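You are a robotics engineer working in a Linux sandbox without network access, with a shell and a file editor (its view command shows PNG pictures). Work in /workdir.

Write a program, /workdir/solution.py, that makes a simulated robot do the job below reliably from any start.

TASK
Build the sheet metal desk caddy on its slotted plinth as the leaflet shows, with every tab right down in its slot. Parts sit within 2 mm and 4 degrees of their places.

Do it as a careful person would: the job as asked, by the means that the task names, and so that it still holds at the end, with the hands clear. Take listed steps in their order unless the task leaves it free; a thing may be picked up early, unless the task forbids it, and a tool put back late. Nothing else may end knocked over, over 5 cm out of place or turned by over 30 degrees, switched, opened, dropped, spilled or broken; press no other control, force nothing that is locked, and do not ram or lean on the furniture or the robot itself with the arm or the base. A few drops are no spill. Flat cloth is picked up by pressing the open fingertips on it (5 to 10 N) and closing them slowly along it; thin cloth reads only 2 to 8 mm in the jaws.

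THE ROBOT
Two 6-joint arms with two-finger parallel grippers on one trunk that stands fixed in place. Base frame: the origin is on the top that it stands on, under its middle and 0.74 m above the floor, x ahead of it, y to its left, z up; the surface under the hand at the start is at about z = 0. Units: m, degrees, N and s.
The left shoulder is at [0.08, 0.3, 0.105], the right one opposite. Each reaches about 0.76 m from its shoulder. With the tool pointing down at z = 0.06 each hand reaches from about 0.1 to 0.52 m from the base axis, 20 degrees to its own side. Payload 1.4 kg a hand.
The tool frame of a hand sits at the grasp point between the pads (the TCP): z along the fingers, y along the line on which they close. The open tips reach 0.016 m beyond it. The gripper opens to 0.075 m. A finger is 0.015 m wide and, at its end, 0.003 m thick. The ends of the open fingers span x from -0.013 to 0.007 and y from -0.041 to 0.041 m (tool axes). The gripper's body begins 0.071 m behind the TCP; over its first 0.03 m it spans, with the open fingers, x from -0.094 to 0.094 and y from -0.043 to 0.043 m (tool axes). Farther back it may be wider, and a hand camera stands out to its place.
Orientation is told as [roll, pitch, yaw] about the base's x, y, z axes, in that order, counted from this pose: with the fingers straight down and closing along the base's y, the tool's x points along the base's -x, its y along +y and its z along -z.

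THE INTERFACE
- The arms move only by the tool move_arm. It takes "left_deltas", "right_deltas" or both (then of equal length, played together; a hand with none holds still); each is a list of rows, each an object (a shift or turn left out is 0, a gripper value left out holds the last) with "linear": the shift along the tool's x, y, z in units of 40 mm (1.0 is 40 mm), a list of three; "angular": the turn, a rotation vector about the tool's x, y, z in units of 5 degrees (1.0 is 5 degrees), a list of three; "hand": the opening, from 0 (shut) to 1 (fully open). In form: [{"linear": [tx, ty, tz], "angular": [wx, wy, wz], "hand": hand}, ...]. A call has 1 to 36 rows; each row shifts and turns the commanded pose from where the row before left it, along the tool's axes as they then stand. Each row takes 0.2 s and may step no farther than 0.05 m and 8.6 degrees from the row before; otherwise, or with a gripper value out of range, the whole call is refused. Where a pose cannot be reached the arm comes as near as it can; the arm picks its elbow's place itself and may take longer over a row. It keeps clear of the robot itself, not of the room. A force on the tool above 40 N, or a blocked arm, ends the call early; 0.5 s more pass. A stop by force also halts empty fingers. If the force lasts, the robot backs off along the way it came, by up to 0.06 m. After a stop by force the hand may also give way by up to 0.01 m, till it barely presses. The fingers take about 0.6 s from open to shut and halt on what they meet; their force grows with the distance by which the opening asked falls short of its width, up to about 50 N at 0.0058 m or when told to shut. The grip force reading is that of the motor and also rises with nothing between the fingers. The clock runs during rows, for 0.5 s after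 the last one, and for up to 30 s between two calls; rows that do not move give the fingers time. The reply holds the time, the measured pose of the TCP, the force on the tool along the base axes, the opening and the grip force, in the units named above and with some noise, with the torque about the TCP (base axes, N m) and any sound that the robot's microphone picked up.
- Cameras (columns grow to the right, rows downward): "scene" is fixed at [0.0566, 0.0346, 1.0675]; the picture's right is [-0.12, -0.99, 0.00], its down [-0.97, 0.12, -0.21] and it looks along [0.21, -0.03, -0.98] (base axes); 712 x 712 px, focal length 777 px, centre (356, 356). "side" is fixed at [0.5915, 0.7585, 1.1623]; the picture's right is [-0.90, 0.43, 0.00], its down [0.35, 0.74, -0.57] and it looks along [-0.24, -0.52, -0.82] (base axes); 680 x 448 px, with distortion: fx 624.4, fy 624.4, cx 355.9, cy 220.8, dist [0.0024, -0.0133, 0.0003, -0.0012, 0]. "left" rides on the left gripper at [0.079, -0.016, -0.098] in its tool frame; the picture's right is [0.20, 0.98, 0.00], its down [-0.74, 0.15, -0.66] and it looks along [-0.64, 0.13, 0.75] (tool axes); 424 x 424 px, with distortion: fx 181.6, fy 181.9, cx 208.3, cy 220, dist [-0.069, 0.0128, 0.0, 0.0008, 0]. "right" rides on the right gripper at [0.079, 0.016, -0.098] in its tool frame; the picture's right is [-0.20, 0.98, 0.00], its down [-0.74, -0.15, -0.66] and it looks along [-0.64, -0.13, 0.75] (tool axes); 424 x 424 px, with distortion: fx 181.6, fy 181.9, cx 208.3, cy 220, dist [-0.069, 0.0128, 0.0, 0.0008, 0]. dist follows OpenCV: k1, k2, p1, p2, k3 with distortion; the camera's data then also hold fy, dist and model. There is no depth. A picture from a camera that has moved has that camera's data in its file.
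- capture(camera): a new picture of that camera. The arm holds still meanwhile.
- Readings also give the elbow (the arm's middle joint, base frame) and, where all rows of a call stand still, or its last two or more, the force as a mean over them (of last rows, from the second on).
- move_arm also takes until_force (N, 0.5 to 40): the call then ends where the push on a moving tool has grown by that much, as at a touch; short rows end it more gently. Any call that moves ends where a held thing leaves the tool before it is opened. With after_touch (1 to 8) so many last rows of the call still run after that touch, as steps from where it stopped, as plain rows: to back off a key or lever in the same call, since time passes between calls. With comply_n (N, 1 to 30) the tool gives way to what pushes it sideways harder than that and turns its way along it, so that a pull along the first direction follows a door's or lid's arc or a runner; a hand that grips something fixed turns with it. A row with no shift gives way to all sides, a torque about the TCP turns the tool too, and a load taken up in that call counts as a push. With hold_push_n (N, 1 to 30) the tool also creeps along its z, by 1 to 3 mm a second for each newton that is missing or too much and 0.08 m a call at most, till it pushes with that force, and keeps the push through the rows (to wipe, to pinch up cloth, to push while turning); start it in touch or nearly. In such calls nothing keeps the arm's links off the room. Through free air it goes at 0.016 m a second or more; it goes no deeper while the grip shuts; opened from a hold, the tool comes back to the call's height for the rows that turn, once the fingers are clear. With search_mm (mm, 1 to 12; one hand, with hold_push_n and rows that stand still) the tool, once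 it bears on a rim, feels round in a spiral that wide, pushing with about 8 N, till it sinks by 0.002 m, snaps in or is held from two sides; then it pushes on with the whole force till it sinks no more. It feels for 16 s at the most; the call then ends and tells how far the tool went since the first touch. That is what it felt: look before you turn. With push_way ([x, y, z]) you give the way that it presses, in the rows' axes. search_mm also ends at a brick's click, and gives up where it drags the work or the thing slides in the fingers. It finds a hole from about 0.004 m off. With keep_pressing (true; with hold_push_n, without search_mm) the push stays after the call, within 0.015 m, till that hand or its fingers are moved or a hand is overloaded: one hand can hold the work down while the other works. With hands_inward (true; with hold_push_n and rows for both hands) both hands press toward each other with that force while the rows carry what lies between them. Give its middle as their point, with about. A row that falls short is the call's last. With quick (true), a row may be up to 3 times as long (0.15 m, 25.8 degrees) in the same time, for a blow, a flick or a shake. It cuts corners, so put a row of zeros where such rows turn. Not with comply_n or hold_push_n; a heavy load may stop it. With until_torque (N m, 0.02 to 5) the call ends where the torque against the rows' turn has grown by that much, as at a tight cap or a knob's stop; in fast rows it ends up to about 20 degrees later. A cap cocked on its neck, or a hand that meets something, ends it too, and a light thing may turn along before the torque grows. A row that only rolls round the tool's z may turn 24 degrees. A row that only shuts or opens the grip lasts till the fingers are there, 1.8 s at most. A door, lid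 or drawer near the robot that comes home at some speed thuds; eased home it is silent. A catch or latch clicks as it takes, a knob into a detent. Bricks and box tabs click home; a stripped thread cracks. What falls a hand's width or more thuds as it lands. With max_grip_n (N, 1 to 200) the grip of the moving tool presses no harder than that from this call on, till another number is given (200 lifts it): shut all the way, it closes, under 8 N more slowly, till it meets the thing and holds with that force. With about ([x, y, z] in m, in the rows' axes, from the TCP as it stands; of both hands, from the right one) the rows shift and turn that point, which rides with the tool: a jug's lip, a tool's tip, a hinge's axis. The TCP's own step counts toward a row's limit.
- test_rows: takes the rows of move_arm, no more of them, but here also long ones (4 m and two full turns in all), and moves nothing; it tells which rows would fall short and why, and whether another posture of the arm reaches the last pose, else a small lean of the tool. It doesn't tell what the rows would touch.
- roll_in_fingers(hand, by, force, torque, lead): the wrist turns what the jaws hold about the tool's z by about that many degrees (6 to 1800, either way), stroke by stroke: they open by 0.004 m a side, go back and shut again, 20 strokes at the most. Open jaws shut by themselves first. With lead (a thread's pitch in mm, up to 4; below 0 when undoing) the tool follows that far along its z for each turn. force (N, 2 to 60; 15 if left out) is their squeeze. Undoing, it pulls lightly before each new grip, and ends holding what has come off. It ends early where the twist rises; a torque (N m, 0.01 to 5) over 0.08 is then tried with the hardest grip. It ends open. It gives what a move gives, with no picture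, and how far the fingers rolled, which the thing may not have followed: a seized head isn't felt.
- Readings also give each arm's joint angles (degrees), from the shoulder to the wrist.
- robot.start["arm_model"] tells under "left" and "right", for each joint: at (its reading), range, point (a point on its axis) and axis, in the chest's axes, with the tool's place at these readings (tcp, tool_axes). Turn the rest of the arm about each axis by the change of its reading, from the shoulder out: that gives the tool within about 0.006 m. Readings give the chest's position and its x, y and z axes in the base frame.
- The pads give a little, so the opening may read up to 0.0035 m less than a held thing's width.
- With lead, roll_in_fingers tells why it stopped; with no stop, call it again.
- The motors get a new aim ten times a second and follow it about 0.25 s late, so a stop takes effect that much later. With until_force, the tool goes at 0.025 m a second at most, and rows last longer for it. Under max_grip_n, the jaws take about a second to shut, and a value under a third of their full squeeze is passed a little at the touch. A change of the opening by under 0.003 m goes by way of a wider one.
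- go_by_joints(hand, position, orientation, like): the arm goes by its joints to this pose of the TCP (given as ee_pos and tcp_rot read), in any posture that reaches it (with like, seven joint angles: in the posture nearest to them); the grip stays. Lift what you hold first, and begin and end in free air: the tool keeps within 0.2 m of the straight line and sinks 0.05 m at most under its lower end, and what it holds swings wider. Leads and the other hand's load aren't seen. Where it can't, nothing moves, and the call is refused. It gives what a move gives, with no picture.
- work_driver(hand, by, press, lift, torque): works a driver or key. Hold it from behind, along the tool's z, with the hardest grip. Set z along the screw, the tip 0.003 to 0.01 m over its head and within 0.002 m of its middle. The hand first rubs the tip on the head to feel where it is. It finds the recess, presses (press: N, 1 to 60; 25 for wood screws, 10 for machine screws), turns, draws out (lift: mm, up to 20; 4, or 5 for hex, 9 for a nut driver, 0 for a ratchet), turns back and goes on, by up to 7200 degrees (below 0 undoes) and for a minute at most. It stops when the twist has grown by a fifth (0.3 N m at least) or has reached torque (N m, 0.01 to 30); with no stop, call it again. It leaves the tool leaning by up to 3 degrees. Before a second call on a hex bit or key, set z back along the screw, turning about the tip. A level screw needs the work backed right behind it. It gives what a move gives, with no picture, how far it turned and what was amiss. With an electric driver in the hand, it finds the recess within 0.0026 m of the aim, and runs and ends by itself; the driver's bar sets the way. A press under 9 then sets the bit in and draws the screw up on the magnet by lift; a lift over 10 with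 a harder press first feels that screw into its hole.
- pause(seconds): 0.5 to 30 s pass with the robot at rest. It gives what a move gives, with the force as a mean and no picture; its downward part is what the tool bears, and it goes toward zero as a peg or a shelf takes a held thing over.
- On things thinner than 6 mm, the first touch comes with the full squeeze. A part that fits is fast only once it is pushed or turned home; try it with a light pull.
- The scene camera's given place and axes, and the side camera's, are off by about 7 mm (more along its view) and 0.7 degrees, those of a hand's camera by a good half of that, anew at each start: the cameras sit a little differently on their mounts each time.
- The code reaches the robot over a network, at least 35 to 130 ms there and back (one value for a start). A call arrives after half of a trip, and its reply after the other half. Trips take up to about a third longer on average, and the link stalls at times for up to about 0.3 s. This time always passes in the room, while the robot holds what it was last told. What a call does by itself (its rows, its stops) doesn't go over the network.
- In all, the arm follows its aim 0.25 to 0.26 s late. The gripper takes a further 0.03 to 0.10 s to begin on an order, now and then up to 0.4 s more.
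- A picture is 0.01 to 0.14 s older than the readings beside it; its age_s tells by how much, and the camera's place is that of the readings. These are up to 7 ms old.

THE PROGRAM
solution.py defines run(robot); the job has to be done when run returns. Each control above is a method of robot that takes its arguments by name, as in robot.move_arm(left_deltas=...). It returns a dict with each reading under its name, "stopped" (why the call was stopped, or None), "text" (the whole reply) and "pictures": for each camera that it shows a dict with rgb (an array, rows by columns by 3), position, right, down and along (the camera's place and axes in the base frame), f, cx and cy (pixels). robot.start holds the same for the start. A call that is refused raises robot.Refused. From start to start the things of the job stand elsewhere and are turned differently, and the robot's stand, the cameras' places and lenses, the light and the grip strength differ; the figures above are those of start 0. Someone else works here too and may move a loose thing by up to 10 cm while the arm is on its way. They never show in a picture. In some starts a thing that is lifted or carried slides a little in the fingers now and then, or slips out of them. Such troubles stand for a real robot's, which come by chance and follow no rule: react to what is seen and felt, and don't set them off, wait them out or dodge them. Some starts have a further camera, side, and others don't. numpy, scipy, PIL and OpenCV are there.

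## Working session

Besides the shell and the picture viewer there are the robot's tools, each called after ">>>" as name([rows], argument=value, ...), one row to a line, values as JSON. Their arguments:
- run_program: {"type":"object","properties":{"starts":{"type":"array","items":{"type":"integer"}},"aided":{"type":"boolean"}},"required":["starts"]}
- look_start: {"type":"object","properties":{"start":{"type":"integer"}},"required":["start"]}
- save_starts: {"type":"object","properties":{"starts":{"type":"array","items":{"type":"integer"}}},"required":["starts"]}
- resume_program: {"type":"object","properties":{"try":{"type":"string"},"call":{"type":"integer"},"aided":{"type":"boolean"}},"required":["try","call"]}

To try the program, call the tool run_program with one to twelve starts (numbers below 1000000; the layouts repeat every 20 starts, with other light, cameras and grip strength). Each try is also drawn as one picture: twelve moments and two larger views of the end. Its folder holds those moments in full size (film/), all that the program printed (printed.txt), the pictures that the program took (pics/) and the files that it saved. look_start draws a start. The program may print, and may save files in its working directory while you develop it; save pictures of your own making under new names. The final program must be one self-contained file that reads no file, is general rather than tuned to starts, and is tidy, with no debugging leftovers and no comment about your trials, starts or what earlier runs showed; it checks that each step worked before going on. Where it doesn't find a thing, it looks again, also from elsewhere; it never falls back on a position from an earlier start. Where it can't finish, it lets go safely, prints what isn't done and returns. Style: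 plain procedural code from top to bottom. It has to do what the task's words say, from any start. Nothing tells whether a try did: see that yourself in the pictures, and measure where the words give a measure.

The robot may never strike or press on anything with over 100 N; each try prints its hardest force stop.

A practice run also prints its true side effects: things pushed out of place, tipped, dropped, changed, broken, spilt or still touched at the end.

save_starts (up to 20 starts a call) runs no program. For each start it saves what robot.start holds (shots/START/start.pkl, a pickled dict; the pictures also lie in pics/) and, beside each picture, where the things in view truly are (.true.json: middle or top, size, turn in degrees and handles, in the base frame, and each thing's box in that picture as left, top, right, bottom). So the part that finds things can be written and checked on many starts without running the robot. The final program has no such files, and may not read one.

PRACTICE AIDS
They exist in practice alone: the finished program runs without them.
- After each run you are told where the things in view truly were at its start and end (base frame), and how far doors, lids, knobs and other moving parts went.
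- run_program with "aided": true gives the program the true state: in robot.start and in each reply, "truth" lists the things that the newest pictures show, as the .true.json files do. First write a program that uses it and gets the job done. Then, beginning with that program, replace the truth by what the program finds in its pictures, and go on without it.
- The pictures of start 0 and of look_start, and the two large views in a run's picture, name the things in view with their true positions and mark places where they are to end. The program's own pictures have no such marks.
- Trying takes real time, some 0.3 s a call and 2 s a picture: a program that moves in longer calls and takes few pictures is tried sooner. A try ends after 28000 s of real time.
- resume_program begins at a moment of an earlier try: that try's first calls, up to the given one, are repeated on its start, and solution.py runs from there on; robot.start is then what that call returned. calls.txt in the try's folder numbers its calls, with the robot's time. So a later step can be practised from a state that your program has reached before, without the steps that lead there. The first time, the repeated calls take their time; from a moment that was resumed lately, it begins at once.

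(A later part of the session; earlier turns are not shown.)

```bash
cd /workdir; cat src/e_room.py src/f_plan.py
```

```text
# ---------------------------------------------------------------- keeping clear of things

def reachable(arm, q, margin=3 * DEG):
    """Whether true joint angles (..., 6) lie within the arm's ranges, away from its weak postures."""
    asked = q - arm["offsets"]
    return (((asked > LOW + margin) & (asked < HIGH - margin)).all(-1) & (asked[..., 2] > -62 * DEG + margin)
            & (np.abs(asked[..., 4]) < 68 * DEG - margin) & (np.abs(asked[..., 0]) < 135 * DEG))


def leaned_out(arm, T, margin=3 * DEG):
    """Joint angles for each tool pose (n, 4, 4), the tool leaning outward as far as the wrist needs it."""
    bearing = turn(2, np.arctan2(T[:, 1, 3] - arm["base"][1], T[:, 0, 3] - arm["base"][0]))
    poses = bearing @ turn(1, -np.arange(0, 50, 2.0)[:, None] * DEG) @ inv(bearing) @ T
    poses[..., :3, 3] = T[:, :3, 3]
    q = joints_for(arm["base"], poses)
    fine = reachable(arm, q, margin)
    return np.where(fine.any(0)[:, None], q[fine.argmax(0), np.arange(len(T))], np.nan)


def raised(T, rises):
    poses = np.repeat(T[None], len(rises), 0)
    poses[:, 2, 3] += rises
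    return poses


def hand_solids(opening):
    return np.concatenate([fingers(opening), HAND_BODY])


def surroundings(job, hand, without=()):
    """What an arm has to keep clear of: balls (centre and radius), solids and the walls' places."""
    balls = [np.c_[apply(pose, MODEL[name]["cloud"]),
                   np.full(len(MODEL[name]["cloud"]), 1 * MM if name in job["placed"] or name == PLINTH else 4 * MM)]
             for name, pose in job["pose"].items() if name not in without]
    solids = list(FITTINGS)
    if PLINTH in job["pose"]:
        solids.append(apply(job["pose"][PLINTH], MODEL[PLINTH]["hull"]))
    if job["leaflet"] is not None:
        solids += list(apply(job["leaflet"], LEAFLET))
        rim = np.concatenate([np.linspace(LEAFLET[0][a], LEAFLET[0][b], 30) for a, b in ((0, 1), (1, 3), (2, 3))])
        balls.append(np.c_[apply(job["leaflet"], rim), np.zeros(len(rim))])
    other = job["right" if hand == "left" else "left"]
    q = other["q"]
    balls.append(np.c_[arm_balls(other["base"], q)] + [0, 0, 0, 0.01])
    corners = apply(tool_at(other["base"], q), hand_solids(FULL_OPENING).reshape(-1, 3))
    balls.append(np.c_[corners, np.full(len(corners), 0.025)])
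    balls.append(np.array([[0, 0, z, 0.03] for z in np.arange(0.1, 0.6, 0.025)]))
    # While a part's place is unknown it may stand anywhere. No wall stands right next to a part.
    unknown = any(name not in job["pose"] and name not in without for name in DESIGN)
    return dict(balls=np.concatenate(balls), planes=planes_of(np.array(solids)), sides=job["sides"],
                floor=0.1 if unknown else 0.0)


def outside(planes, points):
    """How far points (n, 3) lie outside the nearest of these solids."""
    flat = planes.transpose(1, 0, 2).reshape(-1, 4)
    return (flat[:, :3] @ points.T + flat[:, 3:]).reshape(6, len(planes), len(points)).max(0).min(0)


def ball_gaps(poses, planes, balls):
    """For each pose, how far solids given in its frame are from the balls (p, 4) or (n, p, 4), up to 50 mm."""
    balls = np.broadcast_to(balls, (len(poses),) + balls.shape[-2:])
    local = (balls[..., :3] - poses[:, None, :3, 3]) @ poses[:, :3, :3]
    x, y, z, radius = *np.moveaxis(local, -1, 0), balls[..., 3]
    near = np.nonzero((np.abs(x) < 0.14 + radius) & (np.abs(y) < 0.12 + radius) & (np.abs(z + 0.04) < 0.2 + radius))
    gaps = np.full(len(poses), 0.05)
    np.minimum.at(gaps, near[0], outside(planes, local[near]) - radius[near])
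    return gaps


def clearance(arm, q, opening, room, load=None):
    """The least gap to the room, for each of these postures (n, 6), of the arm and of a load's corners."""
    T = tool_at(arm["base"], q)
    solids = hand_solids(opening) if load is None else np.concatenate([hand_solids(opening), load[None]])
    planes = planes_of(solids)
    centres, radii = arm_balls(arm["base"], q)
    own = np.concatenate([centres[:, :5], np.broadcast_to(radii[:5, None] - 14 * MM, (len(q), 5, 1))], -1)
    near = room["balls"][np.abs(room["balls"][:, :2] - T[:, :2, 3].mean(0)).max(1) < 0.28 + np.ptp(T[:, :2, 3], axis=0).max()]
    gaps = [ball_gaps(T, planes, near), ball_gaps(T, planes, own)]
    tall = room["balls"][room["balls"][:, 2] + room["balls"][:, 3] > centres[:, 2:, 2].min() - 0.09]
    gaps.append(((cdist(centres[:, 2:].reshape(-1, 3), tall[:, :3]) - tall[:, 3]).min(1).reshape(len(q), -1) - radii[2:]).min(1))
    points = np.concatenate([apply(T, solids.reshape(-1, 3)), centres[:, 3:]], 1)
    sizes = np.r_[np.zeros(8 * len(solids)), radii[3:]]
    walls = np.stack([points[..., 2] - room["floor"], 0.72 - points[..., 0], points[..., 0] + 0.25,
                      points[..., 1] - room["sides"][0], room["sides"][1] - points[..., 1]]).min(0)
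    gaps.append((np.minimum(walls, outside(room["planes"], points.reshape(-1, 3)).reshape(walls.shape)) - sizes).min(1))
    return np.min(gaps, 0)


def lengths(arm, q):
    """How far the tool goes from each posture to the next, a turn counting as at a lever of 0.25 m."""
    T = tool_at(arm["base"], q)
    cosine = ((T[1:, :3, :3] * T[:-1, :3, :3]).sum((1, 2)) - 1) / 2
    return np.maximum(norm(np.diff(T[:, :3, 3], axis=0)), 0.25 * np.arccos(np.clip(cosine, -1, 1)))


def filled(arm, route, pace):
    """A route's postures with others between them, no farther apart than pace."""
    path = [route[0]]
    for a, b in zip(route, route[1:]):
        count = int(np.ceil(8 * lengths(arm, np.linspace(a, b, 9)).max() / pace))
        path += list(np.linspace(a, b, max(count, 1) + 1)[1:])


def find_route(arm, start, goal, opening, room, load=None):
    """Postures that lead from start to goal through free air, or None."""
    rises = np.array([0.02, 0.04, 0.065, 0.09, 0.12, 0.16])
    climbs = []
    for q in (start, goal):
        steps = np.vstack([q, leaned_out(arm, raised(tool_at(arm["base"], q), rises))])
        climbs.append(steps[:np.r_[np.abs(np.diff(steps, axis=0)).max(1) < 1, False].argmin() + 1])
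    routes = []
    for up, down in itertools.product(*({min(n, len(climb)) for n in (1, 3, 5, 7)} for climb in climbs)):
        a, b = climbs[0][up - 1], climbs[1][down - 1]
        vias = [[]]
        for posture in (PARK, PARK + np.array([0, 25, -25, 0, 0, 0]) * DEG):
            vias += [[np.r_[yaw, posture[1:5], roll] for yaw, roll in stops] for stops in (
                [((a[0] + b[0]) / 2, (a[5] + b[5]) / 2)], [(a[0], a[5]), (b[0], b[5])],
                [(a[0], a[5]), (0, a[5]), (0, b[5]), (b[0], b[5])])]
        vias += [[np.r_[a[:5], b[5]]], [np.r_[b[:5], a[5]]], [np.r_[b[0], a[1:]]], [np.r_[a[0], b[1:]]]]
        routes += [np.array([*climbs[0][:up], *via, *climbs[1][:down][::-1]]) for via in vias]
    routes.sort(key=lambda route: (np.abs(np.diff(route, axis=0)) @ [1, 1, 1, 0.4, 0.4, 0.2]).sum())
    ends = clearance(arm, np.array([start, goal]), opening, room, load) - 1.5 * MM
    for roomy in (0.028, 0.012):
        for route in routes:
            for pace in (0.06, 0.012):
                path = filled(arm, route, pace)
                gone = np.r_[0, np.cumsum(lengths(arm, path))]
                need = np.minimum(np.minimum(ends[0] + 0.1 * gone, ends[1] + 0.1 * (gone[-1] - gone)), roomy)
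                if (clearance(arm, path, opening, room, load) < need).any():
                    break
            else:
                return route[1:]
    return None


# ---------------------------------------------------------------- choosing grasps and places

LIFT = 20 * MM
HOVER = TAB + 3 * MM
SPARE = 8 * MM
LOOSE = 2.5 * MM


@functools.cache
def grasps_of(name, fine):
    """Ways to hold a part: the tool's poses in its frame, the widths held and how awkward they are."""
    model = MODEL[name]
    w, d, h = model["size"]
    ex, ey, up = np.eye(3)
    shares = (-0.25, 0, 0.25) if fine else (0,)
    holds = [(share * length * along, n, width, 2 * abs(share))
             for n, width, along, length in ((ex, w, ey, d), (ey, d, ex, w)) for share in shares
             if width <= 50 and not (model["open"] and n[1])]
    for a, b, n in model["walls"]:
        for share in (-0.28, 0, 0.28) if norm(b - a) > 60 else shares:
            point = (a + b) / 2 + share * (b - a) - n
            holds.append((point, n, 2, 0.3 + norm(point) / 50))
    leans = np.array([-60, -45, -30, -15, 0, 15, 30, 45, 60] + [-37, -22, -7, 7, 22, 37] * fine)
    depth = min(12, h / 2 - 3)
    ways = [(lean, h - depth, 0) for lean in leans] + [(lean, h - 0.6 * depth, 0.6) for lean in leans if fine]
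    ways += [(180 + lean, depth, 0) for lean in leans[:9]] + [(90, h / 2, 0), (-90, h / 2, 0)]
    own = np.c_[model["cloud"], np.full(len(model["cloud"]), 1 * MM)]
    poses, widths, costs = [], [], []
    for (point, n, width, cost), side, (lean, height, shallow) in itertools.product(holds, (1, -1), ways):
        y = side * n
        z = -up * np.cos(lean * DEG) + np.cross(y, up) * np.sin(lean * DEG)
        pose = frame(np.c_[np.cross(y, z), y, z], (point + height * up - 7 * z) * MM)
        if min(ball_gaps(pose[None], planes_of(hand_solids(width * MM + 2 * gap)), own)[0]
               for gap in (LOOSE, SPARE)) > 2 * MM:
            poses.append(pose)
            widths.append(width * MM)
            costs.append(cost + shallow + (min(abs(wrap(lean, 180)), 50) / 45) ** 2)
    return dict(poses=np.array(poses), widths=np.array(widths), costs=np.array(costs))


def seats(job, name):
    """The poses in which a part sits in its slots."""
    model = MODEL[name]
    return job["pose"][PLINTH] @ model["seat"] @ turn(2, np.arange(model["turns"]) * 2 * np.pi / model["turns"])


def staging(job, name, seat):
    """The pose beside its neighbours from which a part slides in over its slots."""
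    aside = job["pose"][PLINTH][:3, :2] @ DESIGN[name]["aside"] * MM
    return shift(aside[0], aside[1], LIFT + 2 * MM) @ seat


def way_out(arm, T, margin=3 * DEG):
    """Postures from a grasp up to where the fingertips are clear of the part."""
    return leaned_out(arm, raised(T, np.array([0, 0.01, LIFT, 0.028, 0.036])), margin)


def strain(arm, q):
    """How near postures (..., 6) come to the ends of the joints' ranges."""
    asked = q - arm["offsets"]
    slack = np.minimum(asked - np.maximum(LOW, np.array([-180, -180, -62, -180, -68, -180]) * DEG), HIGH - asked)
    return np.exp(-slack / (5 * DEG)).sum(-1) + 0.5 * q[..., 4] ** 2


def access(job, hand, name, room, pose, grasp, width, seat, margin=3 * DEG):
    """How awkward it is to take or leave a part at a pose with a grasp: infinite where it can't be done."""
    arm, model = job[hand], MODEL[name]
    T = pose @ grasp
    exact = joints_for(arm["base"], raised(T, np.array([0, HOVER + 2 * MM if seat else 4 * MM])))
    out = way_out(arm, T, margin)
    if not reachable(arm, exact, margin).all() or np.isnan(out).any():
        return np.inf
    own = np.c_[apply(pose, model["cloud"]), np.full(len(model["cloud"]), 1 * MM)]
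    opened = width + 2 * (LOOSE if seat else SPARE)
    gaps = [clearance(arm, out, opened, room if seat else dict(room, balls=np.r_[room["balls"], own])).min()]
    if gaps[0] < 1.5 * MM:
        return np.inf
    load = apply(inv(grasp), model["hull"])
    if seat:
        stage = leaned_out(arm, (staging(job, name, pose) @ grasp)[None], margin)
        if np.isnan(stage).any():
            return np.inf
        gaps += [clearance(arm, np.r_[exact, stage], width, room).min(), clearance(arm, stage, width, room, load)[0]]
    else:
        gaps += [clearance(arm, out[:3], width, room).min(), clearance(arm, out[2:3], width, room, load)[0]]
    if min(gaps) < 1.5 * MM:
        return np.inf
    return strain(arm, exact).max() + 0.6 * np.exp(-(min(gaps) - 2 * MM) / (4 * MM))


def free_spots(job, name, rests):
    """Poses, for each of these ways to lie, in which the part could be put down on the bare table."""
    room = surroundings(job, "left", [name])
    places = np.array(list(itertools.product(np.arange(0.1, 0.5, 0.04), np.arange(-0.44, 0.45, 0.04), [0.0])))
    low = room["balls"][room["balls"][:, 2] < 0.11]
    gaps = np.minimum(cdist(places[:, :2], low[:, :2]).min(1), outside(room["planes"], places + [0, 0, 5 * MM]))
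    spots, costs = [], []
    for rest in rests:
        slack = gaps - norm(apply(rest, MODEL[name]["hull"])[:, :2]).max()
        for place, gap in zip(places[slack > 0.02], slack[slack > 0.02]):
            spots += list(shift(*place) @ turn(2, np.arange(0, 360, 30) * DEG) @ rest)
            costs += [np.exp(-gap / 0.03)] * 12
    return np.array(spots).reshape(-1, 4, 4), np.array(costs)


def rough_access(job, poses, grasps):
    """Like access, but by reach and the table alone, for each pose, hand and grasp."""
    costs = np.full((len(poses), 2, len(grasps["poses"])), np.inf)
    for g, (grasp, width) in enumerate(zip(grasps["poses"], grasps["widths"])):
        T = poses @ grasp
        lowest = (T[:, 2, :3] @ hand_solids(width + 2 * SPARE).reshape(-1, 3).T).min(1) + T[:, 2, 3]
        some = np.nonzero((lowest > 3 * MM) & (np.abs(T[:, 2, 1]) < 0.1))[0]
        for h, hand in enumerate(HANDS):
            q = joints_for(job[hand]["base"], T[some])
            fine = reachable(job[hand], q, 5 * DEG)
            costs[some[fine], h, g] = strain(job[hand], q[fine])
    return costs


def plan_part(job, name, fine, held=None):
    """The next step toward a part's seat, by way of the table where no one grasp takes it there.

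    Gives the hand, the grasp, its width, where the part goes and whether that is its seat; or None.
    With held, that is (hand, grasp, width), only the place is chosen.
    """
    model, grasps = MODEL[name], grasps_of(name, fine)
    count, margin = len(grasps["poses"]), (3 if held is None else 1) * DEG
    rooms = [surroundings(job, hand, [name]) for hand in HANDS]
    goals = seats(job, name)
    if held is None:
        first, here = grasps, job["pose"][name]
        taking = rough_access(job, here[None], grasps)[0]
        for h, g in np.argwhere(np.isfinite(taking)):
            taking[h, g] = access(job, HANDS[h], name, rooms[h], here, grasps["poses"][g], grasps["widths"][g], False)
            taking[h, g] += grasps["costs"][g] + 2 * job["failed"].count((name, HANDS[h], fine, g))
    else:
        first = dict(poses=held[1][None], widths=[held[2]], costs=np.zeros(1))
        taking = np.array([[0 if hand == held[0] else np.inf] for hand in HANDS])
    checked = {}

    def exact(poses, s, h, of, g, seat):
        key = (poses[s].tobytes(), h, of["poses"][g].tobytes())
        if key not in checked:
            checked[key] = access(job, HANDS[h], name, rooms[h], poses[s], of["poses"][g], of["widths"][g], seat,
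                                  margin if of is first else 3 * DEG)
        return checked[key]

    def seating(of, allowed):
        costs = np.full((len(goals), 2, len(of["poses"])), np.inf)
        for (h, g), s in itertools.product(np.argwhere(allowed), range(len(goals))):
            if of["poses"][g][2, 2] < -0.4:
                costs[s, h, g] = exact(goals, s, h, of, g, True) + of["costs"][g]
        return costs

    def step(h, g, pose, seat):
        return dict(hand=HANDS[h], index=g, grasp=first["poses"][g], width=first["widths"][g], pose=pose, seat=seat)

    direct = seating(first, np.isfinite(taking)) + taking
    if direct.min() < (6 if held is None else np.inf):
        s, h, g = np.unravel_index(direct.argmin(), direct.shape)
        return step(h, g, goals[s], True)
    final = seating(grasps, np.ones((2, count), bool)).min(0)
    for rests in (model["rests"][:1], model["rests"]):
        spots, crowding = free_spots(job, name, rests)
        reach = rough_access(job, spots, grasps)
        leaving = reach if held is None else rough_access(job, spots, first)
        for _ in range(400):
            to_go = final
            for _ in range(2 if len(rests) > 1 else 1):
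                onward = (reach + to_go).min((1, 2)) + crowding + 3
                to_go = np.minimum(final, (reach + onward[:, None, None]).min(0) + grasps["costs"])
            onward = reach + to_go
            total = taking + leaving + (onward.min((1, 2)) + crowding + 3)[:, None, None]
            if not total.size or not total.min() < direct.min():
                break
            s, h, g = np.unravel_index(total.argmin(), total.shape)
            h2, g2 = np.unravel_index(onward[s].argmin(), final.shape)
            now, then = exact(spots, s, h, first, g, False), exact(spots, s, h2, grasps, g2, False)
            if now <= leaving[s, h, g] and then <= reach[s, h2, g2]:
                return step(h, g, spots[s], False)
            leaving[s, h, g], reach[s, h2, g2] = now, then
    if np.isfinite(direct.min()):
        s, h, g = np.unravel_index(direct.argmin(), direct.shape)
        return step(h, g, goals[s], True)
    return None
```

```bash
cd /workdir; cat src/g_move.py
```

```text
# ---------------------------------------------------------------- moving

class Stuck(Exception):
    """The job can't go on."""


def take_readings(job, reply):
    for hand in HANDS:
        arm = job[hand]
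        arm["q"] = joints_for(arm["base"], read_tool(reply, hand)) + arm["offsets"]
        arm["opening"] = reply[hand + "_grip_width"]
        arm["force"] = np.array(reply[hand + "_ft_force"])
    job["reply"] = reply
    return reply["stopped"]


def tool_of(arm):
    return tool_at(arm["base"], arm["q"])


def send(job, hand, rows, **options):
    """Plays rows; gives why they were stopped, or None."""
    for start in range(0, len(rows), 36):
        stopped = take_readings(job, job["robot"].move_arm(**{hand + "_deltas": rows[start:start + 36]}, **options))
        if stopped:
            return stopped
    return None


def play(job, hand, route, pace=0.03, opening=None, **options):
    """Moves an arm through these postures, slowly near both ends."""
    arm = job[hand]
    route = filled(arm, [arm["q"], *route], 0.033)
    gone = np.r_[0, np.cumsum(lengths(arm, route))]
    path = [route[0]]
    for i in range(1, len(route)):
        step = min(pace, 0.012 + 0.4 * min(gone[i - 1], gone[-1] - gone[i]))
        path += list(filled(arm, route[i - 1:i + 1], step)[1:])
    poses = tool_at(arm["base"], np.array(path) - arm["offsets"])
    steps = [untwist(inv(a) @ b) for a, b in zip(poses, poses[1:])]
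    rows = [{"linear": (step[:3] / 0.04).tolist(), "angular": (step[3:] / (5 * DEG)).tolist()} for step in steps]
    if opening is not None:
        rows[0]["hand"] = float(min(opening / FULL_OPENING, 1))
    return send(job, hand, rows, **options)


def set_jaws(job, hand, opening):
    send(job, hand, [{"hand": float(min(opening / FULL_OPENING, 1))}, {}, {}])


def load_of(job, hand):
    """The corners, in the tool's frame, of what a hand holds."""
    held = job["held"]
    return apply(inv(held["grasp"]), MODEL[held["name"]]["hull"]) if held and held["hand"] == hand else None


def travel(job, hand, goal, opening=None):
    """Takes an arm through free air to a posture; tells whether it got there."""
    arm, load = job[hand], load_of(job, hand)
    room = surroundings(job, hand, [job["held"]["name"]] if job["held"] else [])
    route = find_route(arm, arm["q"], goal, max(arm["opening"], opening or 0), room, load)
    if route is None:
        print("DEV no route", hand, np.degrees(goal).round())
        return False
    stopped = play(job, hand, route, opening=opening)
    if stopped:
        print("DEV travel stopped", stopped)
    return not stopped and lengths(arm, np.array([arm["q"], goal]))[0] < 0.012


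def park(job, hand):
    goal = PARK + [(22 if hand == "left" else -15) * DEG, 0, 0, 0, 0, 0]
    return np.abs(job[hand]["q"] - goal).max() < 10 * DEG or travel(job, hand, goal)


def other_hand(hand):
    return HANDS[1 - HANDS.index(hand)]


# ---------------------------------------------------------------- looking

def look(job, camera):
    """A new picture, with its camera's true pose, the solids in front of it and the pixels to disregard."""
    view = make_view(job["robot"].capture(camera=camera)["pictures"][camera])
    if camera in HANDS:
        arm = job[camera]
        view["joints"] = joints_for(arm["base"], view["pose"] @ inv(arm["nominal"]))
        view["pose"] = tool_at(arm["base"], view["joints"] + arm["offsets"]) @ arm["mount"]
    else:
        view["pose"] = job["scene fix"] @ view["pose"]
    return with_robot(job, view, camera)


def with_robot(job, view, camera):
    solids, balls = [*FITTINGS], []
    for hand in HANDS:
        arm = job[hand]
        if hand == camera:
            solids += list(apply(view["pose"] @ inv(arm["mount"]), hand_solids(arm["opening"])[:7]))
        else:
            solids += list(apply(tool_of(arm), hand_solids(arm["opening"])))
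            balls += list(np.c_[arm_balls(arm["base"], arm["q"])])
    view["robot"] = shade(view, solids, balls)
    view["screens"] = planes_of(apply(inv(view["pose"]), np.array(solids[len(FITTINGS):])))
    return view


def hidden_from(job, view, pale=False):
    """The pixels in which no loose part is to be looked for."""
    solids = [] if job["leaflet"] is None else list(apply(job["leaflet"], LEAFLET))
    if pale and PLINTH in job["pose"]:
        solids += [apply(job["pose"][name], MODEL[name]["hull"]) for name in [PLINTH] + job["placed"]]
    return view["robot"] | shade(view, solids)


def in_clear_view(view, hidden, points):
    """Which of these points show well enough for a part to be recognised there."""
    eye = view["pose"][:3, 3]
    seen = apply(inv(view["pose"]), points)
    pixels = project(view, seen)
    columns, rows = np.clip(pixels.round().astype(int), 0, np.array(hidden.shape[::-1]) - 1).T
    return (in_picture(view, pixels, 8) & ~hidden[rows, columns] & (seen[:, 2] > 0.02)
            & (eye[2] > 0.55 * norm(points - eye)))


def at_rest(view, T, rest, level=0.0):
    """The resting pose nearest to a pose seen in the camera's frame, along its line of sight."""
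    eye, pose = view["pose"][:3, 3], view["pose"] @ T @ inv(rest)
    spot = eye + (pose[:3, 3] - eye) * (level - eye[2]) / (pose[2, 3] - eye[2])
    return shift(*spot) @ turn(2, yaw_of(pose)) @ rest


def loose_parts(job):
    return [name for name in DESIGN if name not in job["placed"] and not (job["held"] and job["held"]["name"] == name)]


def note_parts(job, view, names):
    """Brings the places of these loose parts up to date; gives the fits of those that show."""
    fits = {}
    for name in names:
        hidden, rests = hidden_from(job, view, DESIGN[name]["hue"] is None), MODEL[name]["rests"]
        fit = find_part(view, name, hidden, view["screens"], rests if name in job["fallen"] else rests[:1])
        if fit and fit["score"] > 0.85 and fit["share"] > 0.6:
            fits[name] = fit
            job["pose"][name] = at_rest(view, fit["pose"], fit["rest"])
            y = job["pose"][name][1, 3]
            job["sides"] = min(job["sides"][0], y - 0.12), max(job["sides"][1], y + 0.14)
        elif name in job["pose"] and in_clear_view(view, hidden, apply(job["pose"][name], MODEL[name]["cloud"])).mean() > 0.9:
            print("DEV lost", name, fit and (fit["score"], fit["share"]))
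            del job["pose"][name]
    return fits


def lookouts(job, hand):
    """Postures high over the table that are free now, and the hand camera's poses in them."""
    arm, chance = job[hand], np.random.default_rng(0)
    bearing, radius, height, lean, roll = chance.uniform((-2, 0.12, 0.14, -0.5, -1.9), (2, 0.44, 0.2, 0.15, 1.9), (900, 5)).T
    T = turn(2, bearing) @ turn(1, lean) @ turn(0, chance.normal(0, 0.2, 900)) @ turn(2, roll) @ FINGERS_DOWN
    T[:, :3, 3] = np.c_[arm["base"][0] + radius * np.cos(bearing), arm["base"][1] + radius * np.sin(bearing), height]
    q = joints_for(arm["base"], T)
    q = q[reachable(arm, q, 6 * DEG)]
    q = q[clearance(arm, q, FULL_OPENING, dict(surroundings(job, hand), floor=0.1)) > 0.022]
    return q, tool_at(arm["base"], q) @ arm["mount"]


def in_sight(cameras, points):
    """For each hand camera's pose, which points would lie in the part of its picture that the fingers leave free."""
    x, y, z = np.moveaxis(apply(inv(cameras), points), -1, 0)
    return ((np.abs(x) < 0.9 * z) & (y > -0.95 * z) & (y < -0.1 * z)
            & (cameras[:, 2:3, 3] > 0.58 * np.sqrt(x * x + y * y + z * z)))


def look_around(job, notice):
    """Shows notice new pictures, of the table's least seen places first, until it is content."""
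    places = np.array(list(itertools.product(np.arange(-0.03, 0.62, 0.03), np.arange(-0.63, 0.64, 0.03), [0.03])))
    interest = np.ones(len(places))
    camera, visited = "scene", []
    for _ in range(20):
        view = look(job, camera)
        if notice(view):
            return True
        hidden = hidden_from(job, view)
        interest *= np.where(in_clear_view(view, cv2.dilate(hidden.astype(np.uint8), np.ones((15, 15))) > 0, places), 0.15, 1)
        if job["leaflet"] is not None:
            interest *= outside(planes_of(apply(job["leaflet"], LEAFLET)), places * [1, 1, 0.2]) > 0
        if camera != "scene":
            camera = "scene"
            continue
        choices = []
        for hand in HANDS:
            q, cameras = lookouts(job, hand)
            choices += list(zip(in_sight(cameras, places) @ interest, itertools.repeat(hand), map(tuple, q)))
        for _, hand, q in [choice for choice in sorted(choices, reverse=True) if choice[2] not in visited][:6]:
            visited.append(q)
            if (job["held"] or park(job, other_hand(hand))) and travel(job, hand, np.array(q), FULL_OPENING):
                camera = hand
                break
    return False


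def locate_parts(job):
    """Looks where the loose parts are now, and searches for any whose place is unknown."""
    def notice(view):
        note_parts(job, view, [name for name in loose_parts(job) if "joints" not in view or name not in job["pose"]])
        return all(name in job["pose"] for name in loose_parts(job))

    return look_around(job, notice)


def calibrate(job):
    """Finds how far the joints truly stand from their readings, from views of the plinth."""
    sightings = []
    for hand in HANDS:
        arm, used = job[hand], []
        q, cameras = lookouts(job, hand)
        corners = apply(job["pose"][PLINTH], MODEL[PLINTH]["hull"][1::2] * 0.8)
        merit = in_sight(cameras, corners).sum(1) - 8 * norm(cameras[:, :3, 3] - corners.mean(0))
        while len(used) < 7 and sum(s[0] == hand for s in sightings) < 3:
            novelty = np.min([norm(q - u) for u in used], 0) if used else 0
            used.append(q[np.argmax(merit + np.minimum(novelty, 1.8) - 5 * (novelty == 0))])
            if travel(job, hand, used[-1]):
                view = look(job, hand)
                fit = find_plinth(view)
                print("DEV calib", hand, np.degrees(used[-1]).round(), fit and fit["count"])
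                if fit and fit["count"] > 100:
                    sightings.append((hand, view["joints"], fit["pose"]))
        park(job, hand)
    if not sightings:
        raise Stuck("the hand cameras don't see the plinth")

    def misses(v):
        plinth = shift(v[12], v[13], PLINTH_TOP) @ turn(2, v[14])
        rows = [v[:12] / np.tile([1.5, 0.6, 0.6, 2.5, 1.5, 3.5], 2) / DEG / 2]
        for hand, q, seen in sightings:
            camera = tool_at(job[hand]["base"], q + v[:12].reshape(2, 6)[HANDS.index(hand)]) @ job[hand]["mount"]
            rows.append(untwist(inv(plinth) @ camera @ seen) / np.repeat([1.5 * MM, 0.4 * DEG], 3) / 2)
        return np.concatenate(rows)

    v = np.r_[np.zeros(12), job["pose"][PLINTH][:2, 3], yaw_of(job["pose"][PLINTH])]
    for loss in ("soft_l1", "cauchy"):
        v = least_squares(misses, v, loss=loss, x_scale=0.01).x
    print("DEV offsets", np.degrees(v[:12]).round(1), v[12:14].round(4), np.degrees(v[14]).round(1), "worst", np.abs(misses(v)[12:]).reshape(-1, 6).max(1).round(1))
    for hand, offsets in zip(HANDS, v[:12].reshape(2, 6)):
        job[hand]["offsets"] = offsets
    take_readings(job, job["reply"])
    job["pose"][PLINTH] = shift(v[12], v[13], PLINTH_TOP) @ turn(2, v[14])


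def set_out(robot):
    """The job's state, as far as the start tells it."""
    job = {"robot": robot, "pose": {}, "placed": [], "held": None, "failed": [], "fallen": set(), "leaflet": None,
           "sides": (-0.5, 0.52), "scene fix": SAME}
    for hand in HANDS:
        view = make_view(robot.start["pictures"][hand])
        nominal = inv(read_tool(robot.start, hand)) @ view["pose"]
        mount, share = find_mount(view, nominal, robot.start[hand + "_grip_width"])
        job[hand] = dict(base=SHOULDER[hand], offsets=np.zeros(6), nominal=nominal, mount=mount if share > 0.5 else nominal)
    take_readings(job, robot.start)
    return job


def survey(job):
    """Raises the arms, finds the leaflet and the plinth, and brings arms and cameras into one frame."""
    view = with_robot(job, make_view(job["robot"].start["pictures"]["scene"]), "scene")
    job["leaflet"] = find_leaflet(view, view["robot"])
    for hand in HANDS:
        arm = job[hand]
        play(job, hand, leaned_out(arm, (shift(-0.06, 0, 0.035) @ tool_of(arm))[None]))
        park(job, hand)

    def notice(view):
        if job["leaflet"] is None:
            job["leaflet"] = find_leaflet(view, view["robot"])
        fit = find_plinth(view)
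        if fit:
            job["pose"][PLINTH] = at_rest(view, fit["pose"], SAME, PLINTH_TOP)
        return fit

    if not look_around(job, notice):
        raise Stuck("the plinth is nowhere to be seen")
    calibrate(job)
    view = look(job, "scene")
    fit = find_plinth(view)
    if fit:
        seen, plinth = view["pose"] @ fit["pose"], job["pose"][PLINTH]
        job["scene fix"] = shift(*plinth[:3, 3]) @ turn(2, yaw_of(plinth) - yaw_of(seen)) @ shift(*-seen[:3, 3])
        view["pose"] = job["scene fix"] @ view["pose"]
        leaflet = find_leaflet(view, with_robot(job, view, "scene")["robot"])
        job["leaflet"] = job["leaflet"] if leaflet is None else leaflet
```

```bash
cd /workdir; cat src/h_job.py
```

```text
# ---------------------------------------------------------------- handling a part

def assembly_of(job):
    return [(MODEL[PLINTH], SAME)] + [(MODEL[name], inv(job["pose"][PLINTH]) @ job["pose"][name]) for name in job["placed"]]


def move_assembly(job, plinth):
    change = plinth @ inv(job["pose"][PLINTH])
    for name in [PLINTH] + job["placed"]:
        job["pose"][name] = change @ job["pose"][name]


def best_fit(view, members, guess, known, screens, near, far):
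    """The best fit from the guess and the near starts, and from the far ones until one matches well."""
    fits = [fit_body(view, members, guess, known, screens, (3, 2, 1.5, 1.2), start) for start in [guess, *near]]
    for start in far:
        if max(fit["share"] for fit in fits) > 0.8:
            break
        fits.append(fit_body(view, members, guess, known, screens, start=start))
    most = max(fit["count"] for fit in fits)
    return max(fits, key=lambda fit: fit["match"] * (fit["count"] > 0.6 * most))


def see_held(job, view, screens=NO_SOLIDS):
    """Measures how the held part sits in the fingers; gives its fit, or None where it isn't there.

    What an earlier, fuller view told is kept, unless the part has plainly slid since.
    """
    held = job["held"]
    members, screens = [(MODEL[held["name"]], SAME)], np.concatenate([view["screens"], screens])
    to_camera, place = inv(job[held["hand"]]["mount"]), inv(held["grasp"])
    fit = best = held.get("best")
    if best:
        give = inv(moved_to(spread(0.1, 0.1), inv(to_camera) @ best["pose"]))
        fit = fit_body(view, members, best["pose"], inv(2 * inv(best["info"]) + give), screens, (2, 1.5, 1.2))
    if not best or fit["match"] < 0.9 * held["match"]:
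        slides = sorted(itertools.product((0, -3, 3, -7, 7), (0, 3, -3, 7, -7, 13), (0, -8, 8, -18, 18)),
                        key=lambda slide: norm(np.array(slide)))
        starts = [to_camera @ shift(x * MM, 0, z * MM) @ turn(1, angle * DEG) @ place for x, z, angle in slides]
        pinched = moved_to(spread(np.array([4, 0.6, 4]), np.array([0.7, 4, 0.7])), place)
        fresh = best_fit(view, members, to_camera @ place, pinched, screens, starts[1:9], starts[9::2])
        print("DEV fresh %.2f %.2f %d" % (fresh["match"], fresh["share"], fresh["count"]), fit and "was %.2f" % fit["match"])
        if not best or (fresh["match"] > fit["match"] + 0.07 and fresh["count"] > 0.9 * fit["count"]):
            fit = held["best"] = fresh
    held["match"] = fit["match"]
    print("DEV held %.2f %.2f %d" % (fit["match"], fit["share"], fit["count"]), dev(untwist(inv(to_camera) @ fit["pose"] @ inv(place))))
    if fit["share"] < 0.55 or fit["count"] < 20:
        return None
    held["grasp"] = inv(fit["pose"]) @ to_camera
    return fit


def see_assembly(job, view, screens):
    """Measures where the plinth stands; gives its fit, or None where it isn't near its last place."""
    plinth = job["pose"][PLINTH]
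    guess = inv(view["pose"]) @ plinth
    starts = [guess @ shift(x * MM, y * MM) for x, y in itertools.product((0, -5, 5), repeat=2)]
    fit = best_fit(view, assembly_of(job), guess, resting(plinth, 4, 1.5, 2, 0.5),
                   np.concatenate([view["screens"], screens]), [], starts)
    print("DEV asm %.2f %.2f %d" % (fit["match"], fit["share"], fit["count"]), dev(untwist(inv(guess) @ fit["pose"])))
    if fit["share"] < 0.55 or fit["count"] < 30:
        return None
    return fit


def dev(v):
    return np.round(np.r_[v[:3] / MM, v[3:] / DEG], 2)


def pick(job, name, plan):
    """Takes a part off the table; tells whether it is in the hand."""
    hand, grasp = plan["hand"], plan["grasp"]
    arm, planned = job[hand], job["pose"][name]
    model = MODEL[name]
    if not park(job, other_hand(hand)) or not travel(job, hand, way_out(arm, planned @ grasp)[-1], plan["width"] + 2 * SPARE):
        return False
    for _ in range(3):
        view = look(job, hand)
        fit = note_parts(job, view, [name]).get(name)
        if not fit:
            print("DEV part not seen")
            return False
        seen = min((view["pose"] @ fit["pose"] @ turn(2, k * 2 * np.pi / model["turns"]) for k in range(model["turns"])),
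                   key=lambda pose: norm(untwist(inv(planned) @ pose)[3:]))
        change = untwist(inv(planned) @ seen)
        print("DEV pick %.2f %.2f" % (fit["score"], fit["share"]), dev(change))
        way = way_out(arm, seen @ grasp, 0.5 * DEG)
        if norm(change[:3]) > 0.015 or norm(change[3:]) > 15 * DEG or np.isnan(way).any():
            return False
        if lengths(arm, np.array([arm["q"], way[-1]]))[0] < 5 * MM:
            break
        play(job, hand, way[-1:])
    stopped = play(job, hand, way[::-1], until_force=14)
    print("DEV down", stopped, dev(untwist(inv(seen @ grasp) @ tool_of(arm))))
    if lengths(arm, np.array([arm["q"], way[0]]))[0] > 5 * MM:
        play(job, hand, way[1:])
        return False
    set_jaws(job, hand, 0)
    job["held"] = dict(name=name, hand=hand, grasp=grasp, width=plan["width"])
    del job["pose"][name]
    stopped = play(job, hand, way[1:3])
    print("DEV lifted", stopped, arm["opening"])
    return see_held(job, look(job, hand)) is not None


def sight(job):
    """The held part's pose in the frame of its nearest seat, from a new picture; or None."""
    held = job["held"]
    model, arm = MODEL[held["name"]], job[held["hand"]]
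    view = look(job, held["hand"])
    around = np.concatenate([MODEL[name]["planes"] @ inv(job["pose"][name]) @ view["pose"] for name in [PLINTH] + job["placed"]])
    part = see_held(job, view, around)
    plinth = part and see_assembly(job, view, model["planes"] @ inv(part["pose"]))
    if not plinth:
        return None
    move_assembly(job, at_rest(view, plinth["pose"], SAME, PLINTH_TOP))
    poses = inv(plinth["pose"] @ inv(job["pose"][PLINTH]) @ seats(job, held["name"])) @ part["pose"]
    pose = poses[np.argmax(poses[:, 0, 0])]
    held["line"] = unit((pose @ inv(part["pose"]))[:3, 3] - [0, 0, model["height"] / 3])
    print("DEV sight", dev(untwist(pose)), "tips", (apply(pose, model["tips"]) - model["tips"]).mean(0).round(5) / MM, "F", arm["force"])
    return pose


def steer(job, pose, wanted, **options):
    """Moves the held part from one pose to another, both in its seat's frame."""
    held = job["held"]
    arm = job[held["hand"]]
    q = joints_for(arm["base"], tool_of(arm) @ inv(held["grasp"]) @ inv(pose) @ wanted @ held["grasp"])
    return play(job, held["hand"], [q], **options)


def press_down(job, hand, force, rows=({},) * 11):
    """Lowers a hand until it bears down with this force."""
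    send(job, hand, list(rows), hold_push_n=force, push_way=(-tool_of(job[hand])[2, :3]).tolist())


def rise(job, hand, step):
    arm = job[hand]
    play(job, hand, leaned_out(arm, raised(tool_of(arm), [step]), -1.5 * DEG))


def ease_off(job, hand):
    """Takes a hand's weight off what it bears on, without lifting it."""
    arm = job[hand]
    level = tool_of(arm)[2, 3]
    for _ in range(8):
        if arm["force"][2] < 1.5 or tool_of(arm)[2, 3] > level + 0.4 * MM:
            break
        rise(job, hand, 2.5 * MM)


def is_seated(name, pose):
    """Whether a pose in the seat's frame is that of a part with every tab right down."""
    tips = MODEL[name]["tips"]
    misses = apply(pose, tips) - tips
    return np.abs(misses[:, :2]).max() < 2.5 * MM and misses[:, 2].max() < 1.6 * MM and tilt_of(pose) < 2.5 * DEG


def push_home(job):
    """Pushes the held part down its slots, rocking it where it sticks; gives its pose in the seat's frame."""
    hand = job["held"]["hand"]
    rocking = [{"angular": (sign * 0.3 * axis).tolist()} for axis in np.eye(3) for sign in (1, -1, -1, 1)]
    for force, rows in ((7, [{}] * 10), (10, rocking), (14, rocking)):
        press_down(job, hand, force, rows)
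        pose = sight(job)
        if pose is None or is_seated(job["held"]["name"], pose):
            break
    return pose


def is_near(pose, mm, degrees):
    """Whether a pose in the seat's frame lies so near to straight over the slots."""
    return pose is not None and norm(pose[:2, 3]) < mm * MM and norm(untwist(pose)[3:]) < degrees * DEG


def hover(job):
    """Brings the held part from beside its seat to just over its slots; tells whether it is there."""
    for _ in range(5):
        pose = sight(job)
        if not is_near(pose, 25, 20):
            return False
        if is_near(pose, 2, 2) and pose[2, 3] < TAB + 9 * MM:
            return True
        steer(job, pose, shift(z=TAB + 6 * MM), until_force=15)
    return is_near(pose, 4, 3)


def tap_in(job):
    """Sets the held part down on its slots, correcting each miss by sight, until it sits in them."""
    name, hand = job["held"]["name"], job["held"]["hand"]
    chance = np.random.default_rng(len(job["failed"]))
    for misses in range(30):
        press_down(job, hand, 4)
        pose = sight(job)
        if is_near(pose, 8, 6) and pose[2, 3] < TAB - 2 * MM:
            pose = push_home(job)
            if pose is not None and is_seated(name, pose):
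                print("DEV seated after", misses, "misses")
                return True
        if not is_near(pose, 8, 6):
            return False
        clear = tool_of(job[hand])[2, 3] - pose[2, 3] + TAB + 2 * MM
        aim = chance.normal(0, min(0.08 * misses, 1) * MM, 2)
        steer(job, pose, shift(*aim, TAB + 11 * MM) @ twist(0.3 * untwist(pose) * [1, 1, 0, 1, 1, 1]))
        for _ in range(4):
            if tool_of(job[hand])[2, 3] < clear:
                rise(job, hand, 4 * MM)
    return False


def release(job, pose):
    """Lets go of the held part, which stands at this pose, and draws the hand off it."""
    held = job["held"]
    hand, arm = held["hand"], job[held["hand"]]
    ease_off(job, hand)
    way = way_out(arm, tool_of(arm), 0.0)
    way = way[~np.isnan(way).any(1)]
    room = surroundings(job, hand, [held["name"]])
    gaps = np.arange(LOOSE, SPARE, 1 * MM)
    fits = [min(gap, clearance(arm, way, held["width"] + 2 * gap, room).min()) for gap in gaps]
    print("DEV release gap", gaps[np.argmax(fits)] / MM, max(fits) / MM)
    set_jaws(job, hand, held["width"] + 2 * gaps[np.argmax(fits)])
    job["held"], job["pose"][held["name"]] = None, pose
    play(job, hand, way[1:])


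def seat_part(job, seat):
    """Carries the held part to its seat and leaves it there; tells whether it did."""
    held = job["held"]
    name, hand, arm = held["name"], held["hand"], job[held["hand"]]
    stage = leaned_out(arm, (staging(job, name, seat) @ held["grasp"])[None], 0.5 * DEG)[0]
    if np.isnan(stage).any() or not (travel(job, hand, stage) and hover(job) and tap_in(job)):
        return False
    release(job, min(seats(job, name), key=lambda pose: norm(untwist(inv(seat) @ pose)[3:])))
    job["placed"].append(name)
    return True


def put_down(job, spot):
    """Stands the held part on the table."""
    held = job["held"]
    name, hand, arm = held["name"], held["hand"], job[held["hand"]]
    way = way_out(arm, spot @ held["grasp"], 0.5 * DEG)
    if np.isnan(way).any() or not travel(job, hand, way[2]):
        return False
    play(job, hand, [joints_for(arm["base"], shift(z=6 * MM) @ spot @ held["grasp"])], until_force=15)
    press_down(job, hand, 4)
    if tilt_of(spot) > 10 * DEG:
        job["fallen"].add(name)
    release(job, spot)
    return True


def build_in(job, name):
    """Takes one part from wherever it is to its seat."""
    for _ in range(10):
        if not job["held"]:
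            for hand in HANDS:
                park(job, hand)
            locate_parts(job)
            if name not in job["pose"]:
                raise Stuck(f"the {name} is nowhere to be seen")
            for fine in (False, True):
                plan = plan_part(job, name, fine)
                if plan:
                    break
            else:
                raise Stuck(f"no grasp takes the {name} to its seat")
            print("DEV plan", name, plan["hand"], fine, plan["index"], plan["width"], plan["seat"], "t", job["reply"]["clock"])
            job["failed"].append((name, plan["hand"], fine, plan["index"]))
            if not pick(job, name, plan):
                if job["held"]:
                    set_jaws(job, plan["hand"], plan["width"] + 2 * SPARE)
                    job["held"] = None
                    job["fallen"].add(name)
                continue
        held = job["held"]
        plan = plan_part(job, name, fine, (held["hand"], held["grasp"], held["width"]))
        if plan is None:
            raise Stuck(f"there is no place to put the {name}")
        if plan["seat"] and seat_part(job, plan["pose"]):
            return
        if not plan["seat"]:
            put_down(job, plan["pose"])
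        if job["held"] and see_held(job, look(job, held["hand"])) is None:
            print("DEV dropped")
            job["held"] = None
            job["fallen"].add(name)
    raise Stuck(f"the {name} won't go into its seat")


def run(robot):
    job = set_out(robot)
    try:
        survey(job)
        for name in DESIGN:
            build_in(job, name)
    except Stuck as reason:
        print("Not done:", reason)
    for hand in HANDS:
        park(job, hand)
```

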